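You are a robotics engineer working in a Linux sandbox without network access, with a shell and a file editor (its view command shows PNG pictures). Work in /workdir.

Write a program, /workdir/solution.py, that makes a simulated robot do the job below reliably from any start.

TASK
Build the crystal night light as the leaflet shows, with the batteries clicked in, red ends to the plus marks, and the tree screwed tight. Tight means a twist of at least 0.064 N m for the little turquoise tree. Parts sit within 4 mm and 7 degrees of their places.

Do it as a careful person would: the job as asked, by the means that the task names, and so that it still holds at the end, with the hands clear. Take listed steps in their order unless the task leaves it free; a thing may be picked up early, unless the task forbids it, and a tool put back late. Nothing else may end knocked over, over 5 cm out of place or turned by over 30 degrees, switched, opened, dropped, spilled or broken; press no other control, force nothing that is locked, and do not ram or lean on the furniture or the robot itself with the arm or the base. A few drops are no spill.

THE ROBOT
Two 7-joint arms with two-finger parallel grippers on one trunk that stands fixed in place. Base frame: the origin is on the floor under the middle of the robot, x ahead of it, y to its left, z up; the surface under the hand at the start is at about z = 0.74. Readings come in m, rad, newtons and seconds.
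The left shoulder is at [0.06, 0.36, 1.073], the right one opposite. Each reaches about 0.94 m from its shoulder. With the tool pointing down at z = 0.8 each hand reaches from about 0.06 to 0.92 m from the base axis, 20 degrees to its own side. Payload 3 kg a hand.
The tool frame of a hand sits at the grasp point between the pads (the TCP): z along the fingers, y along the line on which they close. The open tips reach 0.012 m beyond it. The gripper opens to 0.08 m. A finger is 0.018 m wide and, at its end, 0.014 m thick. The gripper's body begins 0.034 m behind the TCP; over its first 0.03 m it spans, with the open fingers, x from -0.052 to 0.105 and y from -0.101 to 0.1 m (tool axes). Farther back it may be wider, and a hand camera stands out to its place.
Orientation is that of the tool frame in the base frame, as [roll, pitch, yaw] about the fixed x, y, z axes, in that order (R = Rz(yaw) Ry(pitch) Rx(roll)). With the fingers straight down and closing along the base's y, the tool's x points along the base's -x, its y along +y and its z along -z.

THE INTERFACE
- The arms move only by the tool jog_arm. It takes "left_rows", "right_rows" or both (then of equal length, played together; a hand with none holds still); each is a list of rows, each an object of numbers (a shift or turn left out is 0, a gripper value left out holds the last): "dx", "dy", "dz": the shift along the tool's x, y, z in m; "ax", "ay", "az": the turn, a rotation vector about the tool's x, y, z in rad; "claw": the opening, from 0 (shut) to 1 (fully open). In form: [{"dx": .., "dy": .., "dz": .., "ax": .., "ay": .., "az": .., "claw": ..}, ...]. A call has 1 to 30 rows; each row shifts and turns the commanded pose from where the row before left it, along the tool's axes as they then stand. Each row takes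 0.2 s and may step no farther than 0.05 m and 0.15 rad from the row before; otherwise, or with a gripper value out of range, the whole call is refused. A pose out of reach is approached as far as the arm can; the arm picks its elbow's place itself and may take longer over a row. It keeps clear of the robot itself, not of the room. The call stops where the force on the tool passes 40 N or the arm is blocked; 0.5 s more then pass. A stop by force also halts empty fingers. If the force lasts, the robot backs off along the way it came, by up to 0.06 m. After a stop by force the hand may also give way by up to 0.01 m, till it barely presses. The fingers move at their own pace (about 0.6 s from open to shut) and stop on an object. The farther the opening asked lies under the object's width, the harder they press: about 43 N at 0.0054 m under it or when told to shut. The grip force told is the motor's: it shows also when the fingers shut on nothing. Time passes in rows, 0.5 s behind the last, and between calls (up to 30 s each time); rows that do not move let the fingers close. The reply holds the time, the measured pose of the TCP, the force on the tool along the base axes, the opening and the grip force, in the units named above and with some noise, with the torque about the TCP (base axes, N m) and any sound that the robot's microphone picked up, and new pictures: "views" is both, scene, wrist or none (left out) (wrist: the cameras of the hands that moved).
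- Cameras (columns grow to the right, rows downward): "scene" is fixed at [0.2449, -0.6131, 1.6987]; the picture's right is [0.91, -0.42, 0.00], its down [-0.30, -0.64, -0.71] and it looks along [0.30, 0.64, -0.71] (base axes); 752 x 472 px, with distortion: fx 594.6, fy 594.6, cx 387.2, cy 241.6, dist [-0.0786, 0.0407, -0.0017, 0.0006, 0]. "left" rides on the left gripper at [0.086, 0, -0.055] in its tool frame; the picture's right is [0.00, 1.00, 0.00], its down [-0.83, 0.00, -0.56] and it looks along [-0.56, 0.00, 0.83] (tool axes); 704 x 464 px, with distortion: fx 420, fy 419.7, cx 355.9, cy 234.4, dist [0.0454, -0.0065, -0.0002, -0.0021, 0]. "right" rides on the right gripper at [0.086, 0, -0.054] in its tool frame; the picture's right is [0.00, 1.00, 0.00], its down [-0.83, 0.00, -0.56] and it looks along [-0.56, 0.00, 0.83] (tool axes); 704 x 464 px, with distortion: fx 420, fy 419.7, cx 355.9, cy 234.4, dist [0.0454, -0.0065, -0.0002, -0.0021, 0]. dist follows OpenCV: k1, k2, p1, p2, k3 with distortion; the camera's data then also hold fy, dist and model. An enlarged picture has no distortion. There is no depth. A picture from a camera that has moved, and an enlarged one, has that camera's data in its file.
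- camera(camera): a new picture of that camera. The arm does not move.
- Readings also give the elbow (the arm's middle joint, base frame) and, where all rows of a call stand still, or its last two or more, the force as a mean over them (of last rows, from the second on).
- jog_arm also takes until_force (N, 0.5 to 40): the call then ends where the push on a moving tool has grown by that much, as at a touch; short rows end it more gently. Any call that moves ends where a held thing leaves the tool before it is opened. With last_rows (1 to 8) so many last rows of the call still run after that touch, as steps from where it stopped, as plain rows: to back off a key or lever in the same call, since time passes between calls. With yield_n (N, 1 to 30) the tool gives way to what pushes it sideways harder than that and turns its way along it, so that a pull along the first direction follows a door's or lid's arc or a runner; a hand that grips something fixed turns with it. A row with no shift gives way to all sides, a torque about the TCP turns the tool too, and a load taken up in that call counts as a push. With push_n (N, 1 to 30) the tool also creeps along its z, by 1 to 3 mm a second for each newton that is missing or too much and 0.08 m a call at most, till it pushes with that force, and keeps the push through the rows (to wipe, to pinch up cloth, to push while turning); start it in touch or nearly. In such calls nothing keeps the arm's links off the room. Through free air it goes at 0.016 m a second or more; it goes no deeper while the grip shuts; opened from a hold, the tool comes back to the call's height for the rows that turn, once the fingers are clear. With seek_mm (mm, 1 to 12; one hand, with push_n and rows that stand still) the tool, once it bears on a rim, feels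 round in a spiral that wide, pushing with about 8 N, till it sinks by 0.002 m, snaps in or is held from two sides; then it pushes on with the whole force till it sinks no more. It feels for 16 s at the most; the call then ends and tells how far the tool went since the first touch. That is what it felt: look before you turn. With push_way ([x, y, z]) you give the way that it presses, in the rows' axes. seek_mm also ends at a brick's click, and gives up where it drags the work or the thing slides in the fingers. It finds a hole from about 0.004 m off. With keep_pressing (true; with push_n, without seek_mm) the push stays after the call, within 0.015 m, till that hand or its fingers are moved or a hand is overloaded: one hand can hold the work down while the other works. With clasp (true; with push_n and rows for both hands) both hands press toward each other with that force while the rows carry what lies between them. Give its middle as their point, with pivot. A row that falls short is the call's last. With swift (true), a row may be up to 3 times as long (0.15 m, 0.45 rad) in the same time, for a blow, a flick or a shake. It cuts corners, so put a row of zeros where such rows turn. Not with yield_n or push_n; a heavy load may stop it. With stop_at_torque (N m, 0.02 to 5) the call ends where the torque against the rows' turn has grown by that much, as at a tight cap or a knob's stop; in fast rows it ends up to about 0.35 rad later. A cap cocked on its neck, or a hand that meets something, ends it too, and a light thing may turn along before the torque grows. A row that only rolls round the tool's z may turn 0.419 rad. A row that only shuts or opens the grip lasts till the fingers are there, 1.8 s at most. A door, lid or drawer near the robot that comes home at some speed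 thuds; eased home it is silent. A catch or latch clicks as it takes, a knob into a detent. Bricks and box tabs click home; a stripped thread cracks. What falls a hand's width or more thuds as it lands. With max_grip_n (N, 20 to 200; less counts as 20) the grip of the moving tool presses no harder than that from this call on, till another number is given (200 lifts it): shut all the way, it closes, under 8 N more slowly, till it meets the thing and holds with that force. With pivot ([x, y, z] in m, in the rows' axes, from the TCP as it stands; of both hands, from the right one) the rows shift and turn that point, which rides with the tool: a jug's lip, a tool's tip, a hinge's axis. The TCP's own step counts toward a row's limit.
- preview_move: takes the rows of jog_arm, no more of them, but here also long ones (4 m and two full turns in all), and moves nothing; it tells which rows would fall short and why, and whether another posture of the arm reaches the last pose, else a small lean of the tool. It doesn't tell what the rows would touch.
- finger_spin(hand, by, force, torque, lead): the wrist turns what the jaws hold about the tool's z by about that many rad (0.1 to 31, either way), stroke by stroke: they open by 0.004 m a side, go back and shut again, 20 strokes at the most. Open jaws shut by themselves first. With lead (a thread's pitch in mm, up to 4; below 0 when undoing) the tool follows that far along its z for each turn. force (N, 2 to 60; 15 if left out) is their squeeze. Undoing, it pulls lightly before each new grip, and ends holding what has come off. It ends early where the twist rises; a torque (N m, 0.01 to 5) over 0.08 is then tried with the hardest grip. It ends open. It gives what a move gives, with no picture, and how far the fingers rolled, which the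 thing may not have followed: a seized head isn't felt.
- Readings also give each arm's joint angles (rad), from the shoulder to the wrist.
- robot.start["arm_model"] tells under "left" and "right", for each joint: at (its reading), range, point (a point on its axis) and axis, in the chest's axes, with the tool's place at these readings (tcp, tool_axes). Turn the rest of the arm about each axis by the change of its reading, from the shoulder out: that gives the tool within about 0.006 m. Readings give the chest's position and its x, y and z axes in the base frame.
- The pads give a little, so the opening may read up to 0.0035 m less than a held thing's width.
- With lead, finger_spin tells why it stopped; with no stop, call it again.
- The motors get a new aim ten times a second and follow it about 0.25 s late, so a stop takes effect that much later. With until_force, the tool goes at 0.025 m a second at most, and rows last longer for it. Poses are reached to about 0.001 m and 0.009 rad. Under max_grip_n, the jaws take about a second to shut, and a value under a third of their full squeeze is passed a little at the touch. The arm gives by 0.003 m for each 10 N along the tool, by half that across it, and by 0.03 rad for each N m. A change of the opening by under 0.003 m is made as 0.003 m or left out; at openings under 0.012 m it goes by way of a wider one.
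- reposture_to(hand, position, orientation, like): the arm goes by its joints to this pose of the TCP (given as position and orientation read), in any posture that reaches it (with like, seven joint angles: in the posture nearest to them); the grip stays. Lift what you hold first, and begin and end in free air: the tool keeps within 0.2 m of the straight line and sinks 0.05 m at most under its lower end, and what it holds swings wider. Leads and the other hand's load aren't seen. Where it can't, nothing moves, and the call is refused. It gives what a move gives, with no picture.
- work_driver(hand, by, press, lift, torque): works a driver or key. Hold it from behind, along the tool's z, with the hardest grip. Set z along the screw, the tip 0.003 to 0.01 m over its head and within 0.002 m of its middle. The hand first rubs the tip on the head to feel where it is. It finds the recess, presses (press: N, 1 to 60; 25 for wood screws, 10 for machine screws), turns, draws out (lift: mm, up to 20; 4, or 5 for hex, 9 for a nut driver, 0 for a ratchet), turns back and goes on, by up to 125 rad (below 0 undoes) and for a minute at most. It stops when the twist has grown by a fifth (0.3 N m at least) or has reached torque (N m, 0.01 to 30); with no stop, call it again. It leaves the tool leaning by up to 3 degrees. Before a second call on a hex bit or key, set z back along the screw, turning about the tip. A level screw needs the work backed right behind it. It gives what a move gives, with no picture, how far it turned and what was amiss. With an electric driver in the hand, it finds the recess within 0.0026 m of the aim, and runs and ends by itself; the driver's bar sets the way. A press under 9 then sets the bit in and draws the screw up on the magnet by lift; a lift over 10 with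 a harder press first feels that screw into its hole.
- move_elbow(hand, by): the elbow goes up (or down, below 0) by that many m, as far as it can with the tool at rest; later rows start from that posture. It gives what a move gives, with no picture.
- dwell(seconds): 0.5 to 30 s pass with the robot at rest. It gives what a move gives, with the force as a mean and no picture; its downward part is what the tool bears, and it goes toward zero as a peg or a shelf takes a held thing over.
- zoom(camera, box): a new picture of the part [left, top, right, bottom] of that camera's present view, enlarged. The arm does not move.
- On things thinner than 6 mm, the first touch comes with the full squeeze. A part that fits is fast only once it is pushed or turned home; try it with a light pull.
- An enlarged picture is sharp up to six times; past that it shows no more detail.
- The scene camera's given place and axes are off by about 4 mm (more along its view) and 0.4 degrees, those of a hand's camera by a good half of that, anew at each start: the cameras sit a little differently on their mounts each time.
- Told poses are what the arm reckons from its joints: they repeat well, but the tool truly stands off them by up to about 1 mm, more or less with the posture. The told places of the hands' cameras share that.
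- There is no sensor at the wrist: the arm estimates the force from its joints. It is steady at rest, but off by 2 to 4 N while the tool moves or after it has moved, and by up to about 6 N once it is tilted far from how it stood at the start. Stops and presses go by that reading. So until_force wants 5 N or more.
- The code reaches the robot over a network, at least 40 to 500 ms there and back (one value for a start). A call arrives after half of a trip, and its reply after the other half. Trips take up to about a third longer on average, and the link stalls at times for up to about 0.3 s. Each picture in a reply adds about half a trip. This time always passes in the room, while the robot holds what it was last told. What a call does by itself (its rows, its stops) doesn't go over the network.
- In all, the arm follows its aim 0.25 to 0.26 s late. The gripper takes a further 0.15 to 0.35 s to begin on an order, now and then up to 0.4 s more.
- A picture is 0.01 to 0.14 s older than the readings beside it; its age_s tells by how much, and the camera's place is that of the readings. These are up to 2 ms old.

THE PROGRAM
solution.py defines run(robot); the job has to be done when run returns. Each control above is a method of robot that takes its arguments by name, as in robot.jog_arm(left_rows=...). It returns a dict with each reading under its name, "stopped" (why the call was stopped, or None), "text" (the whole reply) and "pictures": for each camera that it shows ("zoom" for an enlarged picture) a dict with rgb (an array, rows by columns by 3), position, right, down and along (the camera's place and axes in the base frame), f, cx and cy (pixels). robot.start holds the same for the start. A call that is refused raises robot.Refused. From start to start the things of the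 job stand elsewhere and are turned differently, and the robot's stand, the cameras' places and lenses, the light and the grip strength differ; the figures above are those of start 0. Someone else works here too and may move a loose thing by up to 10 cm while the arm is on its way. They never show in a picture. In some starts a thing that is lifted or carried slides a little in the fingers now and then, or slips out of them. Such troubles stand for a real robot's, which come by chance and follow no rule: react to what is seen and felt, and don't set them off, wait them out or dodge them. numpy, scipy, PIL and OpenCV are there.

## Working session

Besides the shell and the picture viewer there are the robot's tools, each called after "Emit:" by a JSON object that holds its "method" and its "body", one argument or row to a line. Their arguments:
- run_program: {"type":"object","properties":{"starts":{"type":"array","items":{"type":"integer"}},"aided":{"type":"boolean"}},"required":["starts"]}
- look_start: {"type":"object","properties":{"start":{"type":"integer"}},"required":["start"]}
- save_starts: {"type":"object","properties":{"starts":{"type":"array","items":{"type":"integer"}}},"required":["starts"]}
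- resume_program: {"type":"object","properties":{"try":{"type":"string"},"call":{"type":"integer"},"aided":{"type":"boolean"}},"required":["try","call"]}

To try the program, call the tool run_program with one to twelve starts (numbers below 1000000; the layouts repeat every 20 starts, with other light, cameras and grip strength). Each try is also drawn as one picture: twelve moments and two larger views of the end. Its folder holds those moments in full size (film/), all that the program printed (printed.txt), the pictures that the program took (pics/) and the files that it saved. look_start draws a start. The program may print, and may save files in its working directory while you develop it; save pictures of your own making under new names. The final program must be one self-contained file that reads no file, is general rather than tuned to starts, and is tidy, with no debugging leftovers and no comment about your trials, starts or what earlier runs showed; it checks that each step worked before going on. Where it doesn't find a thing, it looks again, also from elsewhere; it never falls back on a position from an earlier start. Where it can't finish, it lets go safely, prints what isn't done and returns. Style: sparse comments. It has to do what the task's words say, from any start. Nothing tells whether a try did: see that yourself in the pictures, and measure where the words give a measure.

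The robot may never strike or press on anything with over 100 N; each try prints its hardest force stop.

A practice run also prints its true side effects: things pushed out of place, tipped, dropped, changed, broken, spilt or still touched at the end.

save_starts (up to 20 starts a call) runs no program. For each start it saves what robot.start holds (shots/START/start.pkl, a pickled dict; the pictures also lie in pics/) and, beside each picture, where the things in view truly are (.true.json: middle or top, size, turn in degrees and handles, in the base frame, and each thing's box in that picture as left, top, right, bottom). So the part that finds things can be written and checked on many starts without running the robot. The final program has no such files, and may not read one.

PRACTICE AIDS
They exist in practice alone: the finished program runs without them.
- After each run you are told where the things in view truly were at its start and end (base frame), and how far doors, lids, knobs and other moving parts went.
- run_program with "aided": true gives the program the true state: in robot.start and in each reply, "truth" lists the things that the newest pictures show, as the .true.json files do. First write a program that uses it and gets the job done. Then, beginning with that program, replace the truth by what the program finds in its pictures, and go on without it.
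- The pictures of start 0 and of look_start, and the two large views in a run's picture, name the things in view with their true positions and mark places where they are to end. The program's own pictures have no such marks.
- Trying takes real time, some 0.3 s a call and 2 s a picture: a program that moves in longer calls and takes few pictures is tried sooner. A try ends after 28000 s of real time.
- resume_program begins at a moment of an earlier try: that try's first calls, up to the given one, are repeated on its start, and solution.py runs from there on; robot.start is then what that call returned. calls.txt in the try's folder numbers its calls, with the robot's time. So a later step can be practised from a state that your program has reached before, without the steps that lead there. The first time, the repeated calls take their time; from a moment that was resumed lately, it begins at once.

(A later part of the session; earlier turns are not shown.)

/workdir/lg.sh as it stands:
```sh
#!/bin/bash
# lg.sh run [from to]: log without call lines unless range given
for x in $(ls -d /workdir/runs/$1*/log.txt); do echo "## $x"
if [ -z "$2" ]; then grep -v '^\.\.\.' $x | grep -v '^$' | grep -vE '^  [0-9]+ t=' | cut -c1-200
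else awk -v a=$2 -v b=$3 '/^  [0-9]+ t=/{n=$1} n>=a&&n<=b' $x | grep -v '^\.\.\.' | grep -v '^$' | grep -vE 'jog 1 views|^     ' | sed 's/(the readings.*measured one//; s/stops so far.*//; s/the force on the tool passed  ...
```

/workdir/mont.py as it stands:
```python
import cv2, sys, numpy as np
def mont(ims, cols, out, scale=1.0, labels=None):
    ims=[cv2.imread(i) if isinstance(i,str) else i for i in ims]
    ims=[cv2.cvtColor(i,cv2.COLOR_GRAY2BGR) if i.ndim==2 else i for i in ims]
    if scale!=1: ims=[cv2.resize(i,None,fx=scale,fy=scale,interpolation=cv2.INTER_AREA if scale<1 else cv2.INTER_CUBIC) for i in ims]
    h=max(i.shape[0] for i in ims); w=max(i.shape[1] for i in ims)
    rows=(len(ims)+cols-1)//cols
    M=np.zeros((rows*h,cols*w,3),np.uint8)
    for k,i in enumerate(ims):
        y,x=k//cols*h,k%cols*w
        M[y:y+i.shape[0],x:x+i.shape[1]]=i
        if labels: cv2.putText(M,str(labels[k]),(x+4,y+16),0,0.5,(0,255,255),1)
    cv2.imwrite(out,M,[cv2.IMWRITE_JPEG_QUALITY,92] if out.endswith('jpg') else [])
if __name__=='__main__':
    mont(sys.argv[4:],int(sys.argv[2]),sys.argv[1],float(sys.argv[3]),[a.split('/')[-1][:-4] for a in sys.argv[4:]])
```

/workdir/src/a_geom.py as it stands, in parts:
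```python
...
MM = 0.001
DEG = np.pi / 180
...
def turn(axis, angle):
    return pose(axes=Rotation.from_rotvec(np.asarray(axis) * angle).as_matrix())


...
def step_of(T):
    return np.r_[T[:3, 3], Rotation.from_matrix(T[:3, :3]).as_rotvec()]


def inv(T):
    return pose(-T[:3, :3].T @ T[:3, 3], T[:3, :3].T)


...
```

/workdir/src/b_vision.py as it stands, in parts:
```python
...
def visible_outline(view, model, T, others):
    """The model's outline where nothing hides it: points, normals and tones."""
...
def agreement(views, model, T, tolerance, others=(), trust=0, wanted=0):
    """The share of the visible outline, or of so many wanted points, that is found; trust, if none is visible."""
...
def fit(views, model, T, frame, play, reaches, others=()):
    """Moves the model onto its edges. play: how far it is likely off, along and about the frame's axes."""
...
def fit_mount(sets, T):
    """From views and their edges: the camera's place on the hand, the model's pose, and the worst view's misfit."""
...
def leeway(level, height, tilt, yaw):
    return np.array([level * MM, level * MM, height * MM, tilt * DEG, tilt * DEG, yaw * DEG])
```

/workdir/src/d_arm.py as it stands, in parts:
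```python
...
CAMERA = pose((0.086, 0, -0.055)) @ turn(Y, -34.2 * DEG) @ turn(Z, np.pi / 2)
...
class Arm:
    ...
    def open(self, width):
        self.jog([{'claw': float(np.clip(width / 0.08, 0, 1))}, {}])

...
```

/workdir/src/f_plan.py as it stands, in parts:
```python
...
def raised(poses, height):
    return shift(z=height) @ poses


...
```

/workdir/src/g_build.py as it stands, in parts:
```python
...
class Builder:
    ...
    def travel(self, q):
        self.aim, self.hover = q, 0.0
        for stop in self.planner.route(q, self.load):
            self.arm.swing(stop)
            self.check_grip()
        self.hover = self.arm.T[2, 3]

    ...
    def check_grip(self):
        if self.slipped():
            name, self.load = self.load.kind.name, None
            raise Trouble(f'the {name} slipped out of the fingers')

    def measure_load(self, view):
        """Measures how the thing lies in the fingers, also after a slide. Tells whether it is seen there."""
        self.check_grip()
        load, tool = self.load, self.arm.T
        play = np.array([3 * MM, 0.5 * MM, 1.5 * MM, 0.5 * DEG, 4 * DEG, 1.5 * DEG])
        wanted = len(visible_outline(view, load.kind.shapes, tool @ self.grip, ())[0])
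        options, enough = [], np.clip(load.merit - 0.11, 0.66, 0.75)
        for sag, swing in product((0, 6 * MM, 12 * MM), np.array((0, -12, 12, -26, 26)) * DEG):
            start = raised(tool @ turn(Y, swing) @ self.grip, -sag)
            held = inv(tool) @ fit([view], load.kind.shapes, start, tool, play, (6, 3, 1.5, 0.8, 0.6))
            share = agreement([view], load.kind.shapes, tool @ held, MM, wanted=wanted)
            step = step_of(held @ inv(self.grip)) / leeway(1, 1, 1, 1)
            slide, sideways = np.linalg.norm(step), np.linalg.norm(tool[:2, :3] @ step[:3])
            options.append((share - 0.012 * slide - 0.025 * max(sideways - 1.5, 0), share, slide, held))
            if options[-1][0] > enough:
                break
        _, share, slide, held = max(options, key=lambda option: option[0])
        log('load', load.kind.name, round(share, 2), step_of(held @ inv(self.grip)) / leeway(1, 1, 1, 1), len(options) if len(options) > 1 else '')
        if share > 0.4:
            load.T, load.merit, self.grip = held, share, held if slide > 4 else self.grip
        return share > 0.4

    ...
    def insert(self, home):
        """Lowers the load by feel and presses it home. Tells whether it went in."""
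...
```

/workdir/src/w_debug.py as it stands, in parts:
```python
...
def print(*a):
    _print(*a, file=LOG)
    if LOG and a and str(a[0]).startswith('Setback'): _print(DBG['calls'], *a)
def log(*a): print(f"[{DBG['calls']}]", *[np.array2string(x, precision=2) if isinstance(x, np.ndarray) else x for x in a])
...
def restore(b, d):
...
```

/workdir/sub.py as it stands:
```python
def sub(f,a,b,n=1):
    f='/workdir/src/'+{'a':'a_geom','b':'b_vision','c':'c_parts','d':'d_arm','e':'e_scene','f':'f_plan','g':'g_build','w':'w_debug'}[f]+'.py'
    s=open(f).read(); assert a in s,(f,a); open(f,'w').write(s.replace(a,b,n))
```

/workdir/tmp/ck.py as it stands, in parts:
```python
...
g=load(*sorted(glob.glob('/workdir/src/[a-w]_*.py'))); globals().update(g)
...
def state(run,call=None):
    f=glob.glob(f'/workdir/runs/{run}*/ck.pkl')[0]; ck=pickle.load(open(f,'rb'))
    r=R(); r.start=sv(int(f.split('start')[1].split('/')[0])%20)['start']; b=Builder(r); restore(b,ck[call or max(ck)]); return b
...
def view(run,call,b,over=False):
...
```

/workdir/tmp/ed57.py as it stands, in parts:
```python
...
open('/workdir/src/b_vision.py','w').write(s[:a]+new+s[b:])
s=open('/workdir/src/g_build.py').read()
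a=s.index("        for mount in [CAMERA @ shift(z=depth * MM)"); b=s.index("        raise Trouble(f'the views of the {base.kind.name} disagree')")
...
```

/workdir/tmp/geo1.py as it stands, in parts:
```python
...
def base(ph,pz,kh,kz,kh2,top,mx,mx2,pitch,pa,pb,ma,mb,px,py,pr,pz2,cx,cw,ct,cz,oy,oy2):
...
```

```bash
cd /workdir && python - <<'EOF'
import sys; sys.path.insert(0,'/workdir')
from sub import sub
sub('b','def fit_mount(sets, T):','def fit_mount(sets, rough, T):')
sub('b','mount, placed = CAMERA @ nudge','mount, placed = rough @ nudge')
sub('g','fit_mount(far + near, base.T)','fit_mount(far + near, CAMERA, base.T)')
EOF
W=165 ./lg.sh 045_start84 420 462 | grep -v -E "rep L0|twins" | head -60
```

```text
## /workdir/runs/045_start84/log.txt
  420 t=886.1 jog L6  p=[500.7 330.7 824.9] F=[ 1.3 -0.2  2.3] w=66.3 g=0    
  421 t=887.2 jog L1 views=wrist p=[500.4 330.8 824.9] F=[ 1.3 -0.2  2.3] w=66.3 g=0    
[421] inspect tree False [0.58 0.8 ] [-0.05 -0.05  0.    0.    0.    0.  ]
  422 t=889.3 jog L4 until=9 p=[500.6 331.9 814.2] F=[ 1.5 -0.2  2.6] w=66.3 g=0    
  423 t=891.6 jog L7 until=9 p=[500.  330.5 798.3] F=[ 0.4 -1.2  1. ] w=66.3 g=0    
  424 t=893.8 jog L3 max_g=28 p=[500.  330.7 798.5] F=[-0.2 -1.6  0.6] w=51.3 g=25    
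  425 t=895.5 jog L4  p=[500.3 330.7 812.9] F=[ 0.6 -0.6  0. ] w=51.3 g=25    
  426 t=896.9 jog L2  p=[500.2 330.8 837.7] F=[ 1.9 -0.3  0.1] w=51.3 g=25    
  427 t=898.0 jog L1 views=wrist p=[500.  330.7 838.1] F=[ 2.1 -0.4  0. ] w=51.3 g=25    
[427] load tree 0.78 [-0.49  0.04  1.3  -0.25 -0.32 -0.13] 
  430 t=902.7 jog L1 views=wrist p=[439.  156.8 923.8] F=[ 1.1 -0.2  0. ] w=51.3 g=25    
[430] load tree 0.8 [ 0.61 -0.11  0.21 -0.38 -0.79 -0.25] 
[430] carrier 0.97 [0.35 0.12 0.   0.   0.   0.02]
  431 t=904.7 jog L4  p=[440.  156.2 896.2] F=[ 0.7 -0.3 -0.2] w=51.3 g=25    
  432 t=905.8 jog L1 views=wrist p=[439.9 156.2 896.4] F=[ 0.7 -0.1 -0.3] w=51.3 g=25    
[432] load tree 0.68 [-2.33 -0.13  4.36 -0.51 -0.04 -0.12] 15
[432] carrier 0.98 [ 0.09 -0.14  0.    0.    0.    0.01]
  433 t=908.6 jog L3 until=7 p=[438.8 158.9 897.7] F=[ 0.8 -0.3 -0.6] w=51.3 g=25    
  434 t=910.1 jog L3 until=7 p=[439.  158.7 894.3] F=[-0.2  0.1  0. ] w=51.3 g=25    
  435 t=912.9 jog L11 until=7 p=[438.9 158.9 887.4] F=[-0.3 -0.4  2.2] w=51.3 g=25   row 9: touch 
[435] height [0.01 0.33 5.12]
  436 t=916.2 jog L12 push_=5 p=[439.  158.8 887.4] F=[-0.8 -0.2  4. ] w=51.3 g=25    
[436] height [0.11 0.23 5.12]
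[436] upright [-2.56 -0.3   7.67 -0.61 -0.69  0.  ]
  437 t=917.9 jog L2  p=[438.9 158.8 885.4] F=[-0.4 -0.6  1.3] w=63.3 g=0    heard: thud
  438 t=919.6 jog L4 until=9 p=[439.6 156.2 879.7] F=[-0.4 -1.4  1.1] w=63.3 g=0    
  439 t=924.1 fin L0 by=1.6 force=20.0 torqu=0.09 lead=1.0 p=[439.6 156.4 879.6] F=[-0.5 -1.3  1.1] w=0.0 g=8   the jaws are shut, and hold nothing fingers rolled: 0
[439] rolled 0.0 the jaws are shut, and hold nothing
  440 t=926.0 jog L2  p=[439.6 156.4 879.6] F=[-0.5 -1.4  1.1] w=62.1 g=0    
  441 t=930.3 jog L17  p=[439.4 156.4 879.6] F=[0.9 0.6 0.2] w=62.1 g=0    
  442 t=934.8 fin L0 by=-1.6 force=20.0 torqu=0.09 lead=-1.0 p=[439.4 156.4 879.6] F=[0.9 0.4 0.2] w=0.0 g=19   the jaws are shut, and hold nothing fingers rolled: 0
  443 t=936.7 jog L2  p=[439.4 156.4 879.6] F=[0.9 0.5 0.2] w=62.1 g=0    
  444 t=941.2 fin L0 by=-1.6 force=20.0 torqu=0.09 lead=-1.0 p=[439.4 156.4 879.6] F=[0.9 0.6 0.3] w=0.6 g=0   the jaws are shut, and hold nothing fingers rolled: 0.
  445 t=943.0 jog L2  p=[439.4 156.4 879.6] F=[1.  0.6 0.3] w=12.7 g=0    
  446 t=944.9 jog L5  p=[440.1 156.7 899.9] F=[ 0.4 -0.7  0.6] w=12.7 g=0    
  447 t=946.4 jog L3  p=[439.6 156.5 939.7] F=[ 0.6 -1.1 -1.3] w=12.7 g=0    
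Setback: the tree did not screw down
  451 t=953.9 jog L1 views=wrist p=[ 460.7  296.1 1136.9] F=[ 0.6 -0.2  2.4] w=12.7 g=0    
  453 t=957.4 jog L1 views=wrist p=[ 639.2  336.2 1143.2] F=[-0.2 -1.3  0.8] w=12.7 g=0    
  455 t=962.0 jog L1 views=wrist p=[ 601.    15.7 1136.5] F=[ 0.8 -0.3  2.1] w=12.7 g=0    
  457 t=965.2 jog L1 views=wrist p=[ 460.8  -44.1 1136.7] F=[ 0.5  0.8 -0.3] w=12.7 g=0    
[457] fallen case
  459 t=974.0 jog L1 views=wrist p=[ 512.   195.7 1150.5] F=[0.7 0.3 1.1] w=12.7 g=0    
[459] glance False
  461 t=977.3 jog L1 views=wrist p=[467.9 156.9 961.7] F=[ 1.  -2.4  0.9] w=12.7 g=0    
[461] carrier 0.94 [-0.45  0.47  0.    0.    0.    0.01]
[461] upright [0.76 0.19 0.35 0.25 0.05 0.52 0.57] [-0.07  0.01 -0.03 -0.66 -1.61 -0.93]
[461] upright [0.76 0.   0.26 0.38 0.1  0.22 0.33] [-0.02 -0.09  0.02 -0.78 -0.75  9.24]
[461] upright [0.74 0.1  0.17 0.1  0.14 0.09 0.14] [ 0.06  0.2  -0.   -0.26  0.39  1.2 ]
[461] upright [0.38 0.15 0.4  0.   0.09 0.79 0.29] [  0.03  -0.03   0.01  -3.72 -21.01   8.19]
[461] == take crystal 2.0 [409.55 202.29 816.48] lean 5 0.013900000000000001 0.029900000000000003
```

```bash
cd /workdir && ls runs/045_start84/ov_4[12345]* | tr '\n' ' '; python mont.py tmp/m.png 3 0.75 $(ls runs/045_start84/ov_4[1-3]* | tail -6)
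```

```text
runs/045_start84/ov_414_88.jpg runs/045_start84/ov_416_89.jpg runs/045_start84/ov_419_90.jpg runs/045_start84/ov_421_91.jpg runs/045_start84/ov_427_92.jpg runs/045_start84/ov_430_93.jpg runs/045_start84/ov_432_94.jpg runs/045_start84/ov_459_95.jpg 
```

View /workdir/tmp/m.png

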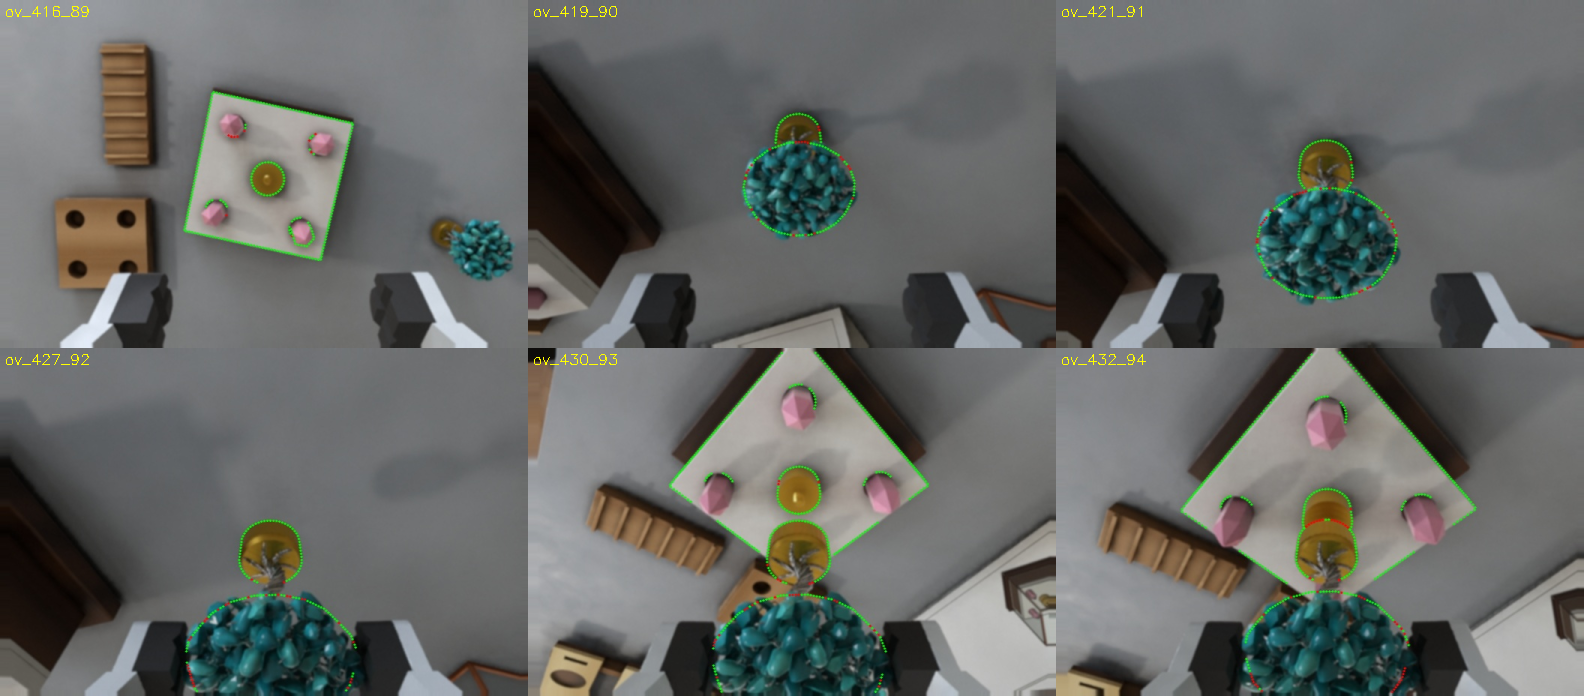

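```bash
cd /workdir && cat > tmp/ed58.py <<'EOF'
import sys; sys.path.insert(0,'/workdir')
from sub import sub
s=open('/workdir/src/g_build.py').read()
a=s.index("        self.check_grip()\n        load, tool = self.load, self.arm.T"); b=s.index("        _, share, slide, held = max(options")
new='''        def option(start, reaches):
            held = inv(tool) @ fit([view], load.kind.shapes, start, tool, play, reaches)
            share = agreement([view], load.kind.shapes, tool @ held, MM, wanted=wanted)
            step = step_of(held @ inv(self.grip)) / leeway(1, 1, 1, 1)
            slide, sideways = np.linalg.norm(step), np.linalg.norm(tool[:2, :3] @ step[:3])
            return share - 0.012 * slide - 0.025 * max(sideways - 1.5, 0), share, slide, held

        self.check_grip()
        load, tool = self.load, self.arm.T
        play = np.array([3 * MM, 0.5 * MM, 1.5 * MM, 0.5 * DEG, 4 * DEG, 1.5 * DEG])
        wanted = len(visible_outline(view, load.kind.shapes, tool @ self.grip, ())[0])
        options = [option(tool @ load.T, (0.8, 0.6))]
        for sag, swing in product((0, 6 * MM, 12 * MM), np.array((0, -12, 12, -26, 26)) * DEG):
            options.append(option(raised(tool @ turn(Y, swing) @ self.grip, -sag), (6, 3, 1.5, 0.8, 0.6)))
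            if options[-1][0] > np.clip(load.merit - 0.11, 0.66, 0.75):
                break
        log('options', np.array([o[:3] for o in options[:2]]).ravel())
'''
open('/workdir/src/g_build.py','w').write(s[:a]+new+s[b:])
sub('g',"len(options) if len(options) > 1 else ''","len(options) if len(options) > 2 else ''")
EOF
python tmp/ed58.py; cat > tmp/t24.py <<'EOF'
"""replays measure_load on the saved pictures of runs; shows where the new result differs from the logged one"""
import sys; sys.path.insert(0,'/workdir/tmp')
from ck import *
import ck, builtins
os.chdir('/workdir/tmp/scratch'); ck.g['agreement']=ck.g['_agreement']
out=[]; ck.g['log']=lambda *a: out.append(a)
n=0
for run in sys.argv[1:]:
    d=glob.glob(f'/workdir/runs/{run}*/')[0]; L=open(d+'log.txt').read().split('\n')
    alll=[int(l.split()[0]) for l in L if re.match(r'  \d+ t=.* L1 views=wrist',l)]
    pics=sorted(int(os.path.basename(f).split('_')[0]) for f in glob.glob(d+'pics/*_left.png'))[1:]
    mp=dict(zip(alll[::-1],pics[::-1])); ck.calls=lambda run:mp
    CKs=pickle.load(open(d+'ck.pkl','rb')); b=state(run,alll[10]); grip=None
    for l in L:
        if '== take' in l: grip=None
        m=re.match(r'\[(\d+)\] load (\w+) ([\d.]+) \[(.*?)\]',l)
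        if not m or int(m[1]) not in mp: continue
        c=int(m[1]); restore(b,CKs[c-1]); b.planner,b.arm=b.main,b.main.arm
        if grip is None: grip=b.load.T
        b.grip=grip; v=view(run,c,b); b.arm.T=v.tool; b.arm.width=b.load_width; out.clear(); b.measure_load(v); n+=1
        old=np.array(m[4].split(),float); new=out[-1][3]
        if np.linalg.norm(old)>4: grip=restore(b,CKs[c]) or (b.load.T if b.load else grip)
        if np.linalg.norm((old-new)*[1,1,1,.4,.4,.4])>1.0: builtins.print(run[-2:],c,m[2],m[3],old.round(1),'->',out[-1][2],new.round(1),out[0][1].round(2).tolist())
builtins.print(n)
EOF
(OMP_NUM_THREADS=1 timeout 560 python tmp/t24.py $(ls runs | grep ^044) > tmp/o0.txt 2>&1 & OMP_NUM_THREADS=1 timeout 560 python tmp/t24.py $(ls runs | grep ^045) > tmp/o1.txt 2>&1; wait); cat tmp/o0.txt tmp/o1.txt | tr -s ' ' | cut -c1-170 | head -60
```

```text
70 375 tree 0.72 [-0.1 0.1 1.6 0. -0.4 0. ] -> 0.75 [ 0.6 -0.1 0.8 -0.1 -0.9 -0. ] [0.74, 0.75, 1.33, 0.7, 0.72, 1.65]
74 360 tree 0.79 [ 1.1 -0.1 0.1 0. -1. -0. ] -> 0.88 [ 0.3 -0.4 1.2 -0.3 -0.9 -0.1] [0.86, 0.88, 1.65, 0.77, 0.79, 1.5]
74 362 tree 0.7 [ 1.2 -0.6 1. 0.1 -0.1 0.1] -> 0.72 [ 0.2 -0.3 1.4 -0.1 -1. -0.1] [0.7, 0.72, 1.71, 0.68, 0.7, 1.66]
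74 419 case 0.82 [ 0.3 0.4 4.3 0.1 -0.8 1.7] -> 0.92 [ 0.5 0. 3.2 0.1 -0.7 1.6] [0.88, 0.92, 3.66, 0.7, 0.72, 1.8]
75 329 tree 0.75 [ 0.7 0.1 -1.1 -0. -2.3 -0.2] -> 0.78 [ 0.2 0.2 -0.2 -0. -1. -0.2] [0.76, 0.78, 1.11, 0.71, 0.75, 2.67]
76 286 crystal 0.72 [ 0.2 -0.1 -0.6 -0.1 0.9 -0.3] -> 0.83 [ 0.4 -0.1 0.4 -0. -3. -0.3] [0.79, 0.83, 3.11, 0.71, 0.72, 1.17]
76 320 crystal 0.78 [ 0.3 -0.2 -0.3 -0.2 -0.1 -0. ] -> 0.86 [ 1.2 -0.2 0. -0.2 -3.8 0. ] [0.81, 0.86, 4.02, 0.78, 0.78, 0.5]
80 361 tree 0.79 [-0.8 -0. 2. -0.1 -0.1 -0.1] -> 0.81 [ 0. -0.1 0.6 -0.1 -0.2 0. ] [0.81, 0.81, 0.68, 0.77, 0.79, 2.16]
422
83 284 crystal 0.75 [-0. 0. -1.3 0.1 4. -0.4] -> 0.81 [ 0.8 -0.1 -0.6 0. -0.5 -0. ] [0.8, 0.81, 1.12, 0.7, 0.75, 4.16]
84 432 tree 0.68 [-2.3 -0.1 4.4 -0.5 -0. -0.1] -> 0.68 [ 0.8 -0.5 0.1 -0.7 -1. -0.2] [0.66, 0.68, 1.58, 0.6, 0.62, 1.62]
84 566 crystal 0.81 [-4.7 -0. 4.3 -0.1 0.1 0.5] -> 0.78 [-0.4 -0. 0.3 -0.1 -0.7 0.6] [0.77, 0.78, 1.03, 0.7, 0.72, 1.47]
84 695 crystal 0.65 [ 1.8 0.1 0.9 -0. -0.5 0. ] -> 0.69 [ 2.2 0.5 -0. -0.7 -0. -1. ] [0.65, 0.69, 2.54, 0.61, 0.65, 2.08]
84 706 crystal 0.7 [ 2.1 0. 0.5 0. 0.5 -0.3] -> 0.78 [-2.6 0.2 3.3 -0.1 2.5 -0.7] [0.69, 0.72, 1.72, 0.66, 0.7, 2.24]
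84 1000 crystal 0.92 [ 1.4 0.2 -1.3 -0.1 -1.2 1. ] -> 0.93 [ 0.1 0.2 0.1 -0.1 0.8 0.9] [0.91, 0.93, 1.25, 0.89, 0.92, 2.43]
84 1006 crystal 0.82 [-0.7 0.2 0.9 -0.1 0.9 0.7] -> 0.87 [ 1.6 0.2 -1.5 -0.1 -2.9 0.8] [0.82, 0.87, 3.75, 0.8, 0.82, 1.66]
84 1126 tree 0.73 [ 0.7 -0. 0.6 0.1 -0.3 0. ] -> 0.75 [-0.8 0.2 2.2 0.1 -0.3 0.1] [0.72, 0.75, 2.4, 0.71, 0.73, 1.02]
85 377 tree 0.82 [ 2.1 -0.1 -0.9 -0.2 -1.4 0. ] -> 0.87 [ 0.6 -0.5 0.5 -0.6 -0.7 0.2] [0.86, 0.87, 1.3, 0.77, 0.82, 2.7]
86 408 tree 0.68 [ 1.7 0. -0.5 -0.1 -0.1 -0. ] -> 0.76 [ 0.4 -0.1 0.9 0.3 -1.1 0.2] [0.74, 0.76, 1.49, 0.65, 0.68, 1.79]
87 143 battery 0.87 [ 2.7 0.2 4.3 -0. -4.5 -0.3] -> 0.94 [ 6.5 0.2 0.1 -0. 0.7 0. ] [0.43, 0.44, 1.16, 0.73, 0.94, 6.53]
87 145 battery 0.93 [ 1.2 0.1 -1.2 0. 1.4 0.2] -> 0.93 [ 0.5 0.1 -0.5 -0. 0.4 0.4] [0.92, 0.93, 0.93, 0.91, 0.93, 2.23]
91 362 tree 0.68 [ 1.5 -0. -0.6 -0.2 0.1 0.1] -> 0.71 [-0.4 -0.5 1.4 -0.3 -0.8 0.2] [0.69, 0.71, 1.76, 0.66, 0.68, 1.61]
471
```

```bash
cd /workdir && for r in $(ls runs | grep -E "^0(29|3[0-9]|4[0-5])_"); do python sm.py $r 2>/dev/null | grep -A1 -E "crystal(_R)? c[0-9.]+ l(2[4-9]|[3-6][0-9]).*(h|load)" | grep -v "^--" | sed "s/^/${r:0:3}-${r: -2} /" | cut -c1-150; done | grep -E "l(2[4-9]|[3-6][0-9]) |Setback" | head -50
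```

```text
029-45 348 crystal c10.8 l24 w16 load0.86/3.2/9 h7.1 seek h7.0 h7.5 seek h-0.8 S0.8/0.8
029-45 387 tree c4.1 l40 w50
034-66 339 crystal c10.0 l24 w16 load0.63/0.9/0 h3.5 h3.4 S0.83/0.8
034-66 372 tree c4.2 l35 w50
036-t1 405 crystal c11.0 l24 w16 load0.58/0.6/1 E63/112@422 load0.54/0.2/2 h4.3 seek h3.3 E94/74@431 S0.54/1.7
036-t1 437 tree c3.9 l40 w50 load0.78/1.9/4
036-t4 397 crystal c10.1 l32 w16 h-0.1 h-0.5 S0.74/0.6
036-t4 430 tree c4.1 l48 w50
037-t3 378 crystal c10.9 l24 w16 load0.86/1.6/11 load0.86/2.5/1 h7.3 seek h-1.6 S0.78/1.4
037-t3 412 tree c4.1 l32 w50 <thud, thud, thud> insp0.0
037-t5 394 crystal c10.6 l24 w16 <thud>
037-t5 Setback: the arm was stopped: stopped (left hand): the held thing left the tool; the commanded pose is now the
037-t5 422 crystal c9.7 l32 w16 load0.56/1.7/0 load0.69/4.0/2 h-1.5 h-1.6 S0.77/1.2
037-t5 455 crystal c10.9 l32 w16 h-0.1 h-0.7 S0.77/1.3
037-t5 490 tree c4.0 l40 w50
037-t5 690 crystal c10.1 l55 w16 load0.32/0.9/0
037-t5 Setback: the crystal is not in the fingers as it was taken load0.05/0.0/0 insp0.0
037-t5 727 crystal c9.3 l32 w16 load0.67/0.5/1 load0.46/1.6/0 load0.61/5.7/1 h0.1 h0.1 S0.77/3.0
037-t5 Setback: the hands cannot get at the crystal
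045-84 527 crystal c9.5 l32 w16 load0.83/2.0/11 load0.81/6.4/0 h5.2 seek h-1.3 S0.0/0.0
045-84 Setback: the crystal is not in its place
045-84 678 crystal c4.8 l24 w16 load0.65/2.0/1 h8.6 seek h8.1 h9.2 seek h8.9 load0.56/1.2/1 h8.2 seek h8.2
045-84 Setback: the crystal does not go in load0.77/2.8/0 insp0.05
045-84 768 crystal c10.5 l24 w16 load0.78/4.7/3 h7.1 seek h5.7 h14.5 h13.6
045-84 Setback: the crystal does not go in load0.71/0.7/4
045-84 834 crystal c9.1 l32 w16 load0.65/4.5/0 h6.5 seek h-1.0 S0.63/1.3
045-84 925 crystal c9.1 l32 w16
045-84 1023 crystal c5.1 l24 w16 load0.73/6.8/4
045-84 1046 crystal c10.8 l24 w16 h1.9 h1.8 S0.83/0.1
045-84 1081 tree c4.0 l48 w50
045-86 327 crystal c11.2 l24 w16 h1.5 h1.4 S0.83/1.1
045-86 361 tree c4.9 l35 w50 load0.77/1.7/3
```

```bash
cd /workdir; ls; wc -l src/*
```

```text
dev.py
drop.sh
lg.sh
mk.py
mkfinal.py
mont.py
pics
runs
shots
sm.py
solution.py
src
start0
sub.py
tmp
   147 src/a_geom.py
   248 src/b_vision.py
   181 src/c_parts.py
   225 src/d_arm.py
   294 src/e_scene.py
   280 src/f_plan.py
   605 src/g_build.py
    91 src/w_debug.py
  2071 total
```

```bash
cd /workdir; cat mk.py; cat mkfinal.py; cat tmp/x_all.py; cat sm.py; cat lg.sh
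```

```text
"""mk.py tail.py [run call]: builds solution.py (dev), optionally with the state before the call after `call` of that run."""
import sys, glob, pickle
s = ''.join(open(f).read() for f in sorted(glob.glob('/workdir/src/[a-w]_*.py')))
if len(sys.argv) > 2:
    d = glob.glob(f'/workdir/runs/{sys.argv[2]}*/ck.pkl'); assert len(d) == 1, d
    s = s.replace('RESUME = None', 'RESUME = ' + repr((int(sys.argv[3]), pickle.load(open(d[0], 'rb'))[int(sys.argv[3])])))
s += open(sys.argv[1]).read()
compile(s, 'solution.py', 'exec'); open('/workdir/solution.py', 'w').write(s)
"""mkfinal.py [out]: the clean program."""
import sys, glob, re
s = ''.join(open(f).read() for f in sorted(glob.glob('/workdir/src/[a-v]_*.py')))
s = ''.join(l for l in s.splitlines(True) if not re.match(r'\s*(log\(|report\(|DBG|if .*: log\()', l))
s += '''

def run(robot):
    builder = Builder(robot)
    try:
        builder.build()
    finally:
        builder.wind_up()
'''
assert not re.search(r'\blog\(|DBG|report\(|change\(', s)
compile(s, 'solution.py', 'exec'); open(sys.argv[1] if sys.argv[1:] else '/workdir/solution.py', 'w').write(s)

def run(robot):
    b = begin(robot)
    try:
        b.build()
        b.wind_up()
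        log('END due', b.due() and b.due().name); report(b, [k.name for k in STEPS] + ['base'])
    except Exception:
        print(traceback.format_exc()); _print(traceback.format_exc()[-500:])
    finish(b)
"""sm.py run: compact summary"""
import sys,glob,re
for f in sorted(glob.glob(f'/workdir/runs/{sys.argv[1]}*/log.txt')):
    print('##',f.split('/')[-2]); out=''
    for l in open(f):
        l=l.rstrip()
        if m:=re.match(r'\[(\d+)\] == take (\w+) ([\d.]+) .* lean (\d+) ([\d.]+)',l): out+=f'\n{m[1]} {m[2]} c{m[3]} l{m[4]} w{float(m[5])*1000:.0f}'
        elif m:=re.match(r'\[\d+\] height \[(.*)\]',l): out+=f' h{float(m[1].split()[2]):.1f}'
        elif m:=re.match(r'\[\d+\] rolled (\S+) (.*)',l): out+=f' rolled{float(m[1]):.1f}'+('T' if 'rose to the torque' in m[2] else '['+m[2][:120]+']')
        elif m:=re.match(r'\[\d+\] top (\S+)',l): out+=f' top{float(m[1]):.1f}'
        elif m:=re.match(r'\[\d+\] (seated|load) \w+ (\S+) \[(.*?)\]',l):
            v=[float(x) for x in m[3].split()]; d=sum(x*x for x in v[:3])**.5; a=sum(x*x for x in v[3:])**.5
            if m[1]=='seated': out+=f' S{m[2]}/{d:.1f}'
            elif float(m[2])<0.7 or d>2.5 or a>3: out+=f' load{m[2]}/{d:.1f}/{a:.0f}'
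        elif m:=re.match(r'\[\d+\] carrier (\S+)',l):
            if float(m[1])<0.55: out+=f' car{m[1]}'
        elif m:=re.match(r'\[\d+\] inspect \w+ (\w+) \[(.*?)\]',l):
            s=max(map(float,m[2].split()))
            if s<0.6: out+=f' insp{s}'
        elif 'calibration' in l: out+='\n'+re.sub(r' +',' ',l)
        elif 'glance True' in l: out+='\n'+l
        elif 'REFUSED' in l: out+=' R'
        elif l.startswith('Setback') or 'Error' in l or ' END ' in l: out+='\n'+l[:110]
        elif re.match(r'  \d+ t=',l):
            if m:=re.search(r'WALL=(\S+)',l): out+=f' W{m[1]}' if int(m[1])<8 else ''
            if (m:=re.search(r'dq=(\S+)',l)) and float(m[1])>0.4: out+=f' dq{m[1]}@{l.split()[0]}'
            if (m:=re.search(r'ELBOW=(\S+) room=(\S+)',l)) and int(m[1])>60: out+=f' E{m[1]}/{m[2]}@{l.split()[0]}'
            if 'leant' in l: out+=f' LEANT@{l.split()[0]}'
            if 'seek_' in l: out+=' seek'
            if m:=re.search(r'limit at (\d+) N',l): out+=f' !!{m[1]}N@{l.split()[0]}'
            if m:=re.search(r'heard: (.*?)( stops| fingers|$)',l): out+=f' <{m[1]}>'
    print(out.strip())
#!/bin/bash
# lg.sh run [from to]: log without call lines unless range given
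for x in $(ls -d /workdir/runs/$1*/log.txt); do echo "## $x"
if [ -z "$2" ]; then grep -v '^\.\.\.' $x | grep -v '^$' | grep -vE '^  [0-9]+ t=' | cut -c1-200
else awk -v a=$2 -v b=$3 '/^  [0-9]+ t=/{n=$1} n>=a&&n<=b' $x | grep -v '^\.\.\.' | grep -v '^$' | grep -vE 'jog 1 views|^     ' | sed 's/(the readings.*measured one//; s/stops so far.*//; s/the force on the tool passed its limit at/LIMIT/' | cut -c1-${W:-240}; fi; done
```

```bash
cd /workdir; wc -c src/*; python mk.py tmp/x_all.py; cd tmp; (timeout 500 python dry.py 0 "[0,1]" 2>&1 | tail -30)
```

```text
  4081 src/a_geom.py
 12134 src/b_vision.py
 10366 src/c_parts.py
 11756 src/d_arm.py
 14963 src/e_scene.py
 16674 src/f_plan.py
 30292 src/g_build.py
  6360 src/w_debug.py
106626 total
0 0 ok 33s  bat2 bat4 bat9 boa2 cov1 cry1 cry2 cry2 cry2 tre5* tre1 cas1
0 1 ok 36s  bat2 bat4 bat9 boa2 cov1 [cry moved [491. -21.]] cry1 cry2 cry2 cry2 tre5* tre1 cas1
2 0 ok 33s  bat5 bat6 cal4 bat8R boa3 cry5* cov5 cry1 cry1 cry2 cry3 tre4* tre1 cas1
2 1 ok 38s  bat5 bat6 cal4 bat8R [boa moved [289. 508.]] boa3 OVER18 cry5* cov5 cry1 cry1 cry2 cry3 tre4* tre1 cas1
4 0 ok 28s  bat2 bat3 bat7 boa2 cov1 cry1 cry1 cry2 cry2 tre4* tre1 cas2
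4 1 ok 34s  bat2 bat3 bat7 boa2 cov1 [cry moved [564. 292.]] cry1 cry1 cry2 cry2 tre4* tre1 cas2
6 0 ok 31s  bat2 bat3 cal4 bat13R boa4 cov1 cry1 cry1 cry3 cry3* cry10 tre5* tre1 cas1
6 1 ok 30s  bat2 bat3 cal4 bat13R [bas moved [459. 231.]] boa4 cov1 cry1 cry2 cry4 cry3* cry12 tre4* tre1 cas1
8 0 ok 31s  bat2 bat3 bat7 boa1 cov1 cry1 cry1 cry1 cry2 tre4* tre1 cas1
8 1 ok 35s  bat2 bat3 bat7 boa1 cov1 [cov moved [589. 282.]] cry1 cry1 cry1 cry2 tre5* tre1 cas1
10 0 ok 29s  bat2 bat4 bat10 boa2 cov1 cry1 cry1 cry1 cry1 tre4* tre1 cas1
10 1 ok 29s  bat2 bat4 bat10 boa2 cov1 cry1 cry1 cry1 cry1 tre4* [cov moved [579. 280.]] tre1 cas1
12 0 ok 33s  bat2 bat3 bat4 boa2 cov1 cry1 cry1 cry1 cry1 tre5* tre1 cas1
12 1 ok 33s  bat2 bat3 bat4 boa2 cov1 cry1 cry1 cry1 cry1 tre5* [cov moved [504. 275.]] tre1 cas1
14 0 ok 38s  bat1 bat3 bat5 boa2 cov1 cry1 cry1 cry1 cry2 tre5* tre1 cas1
```

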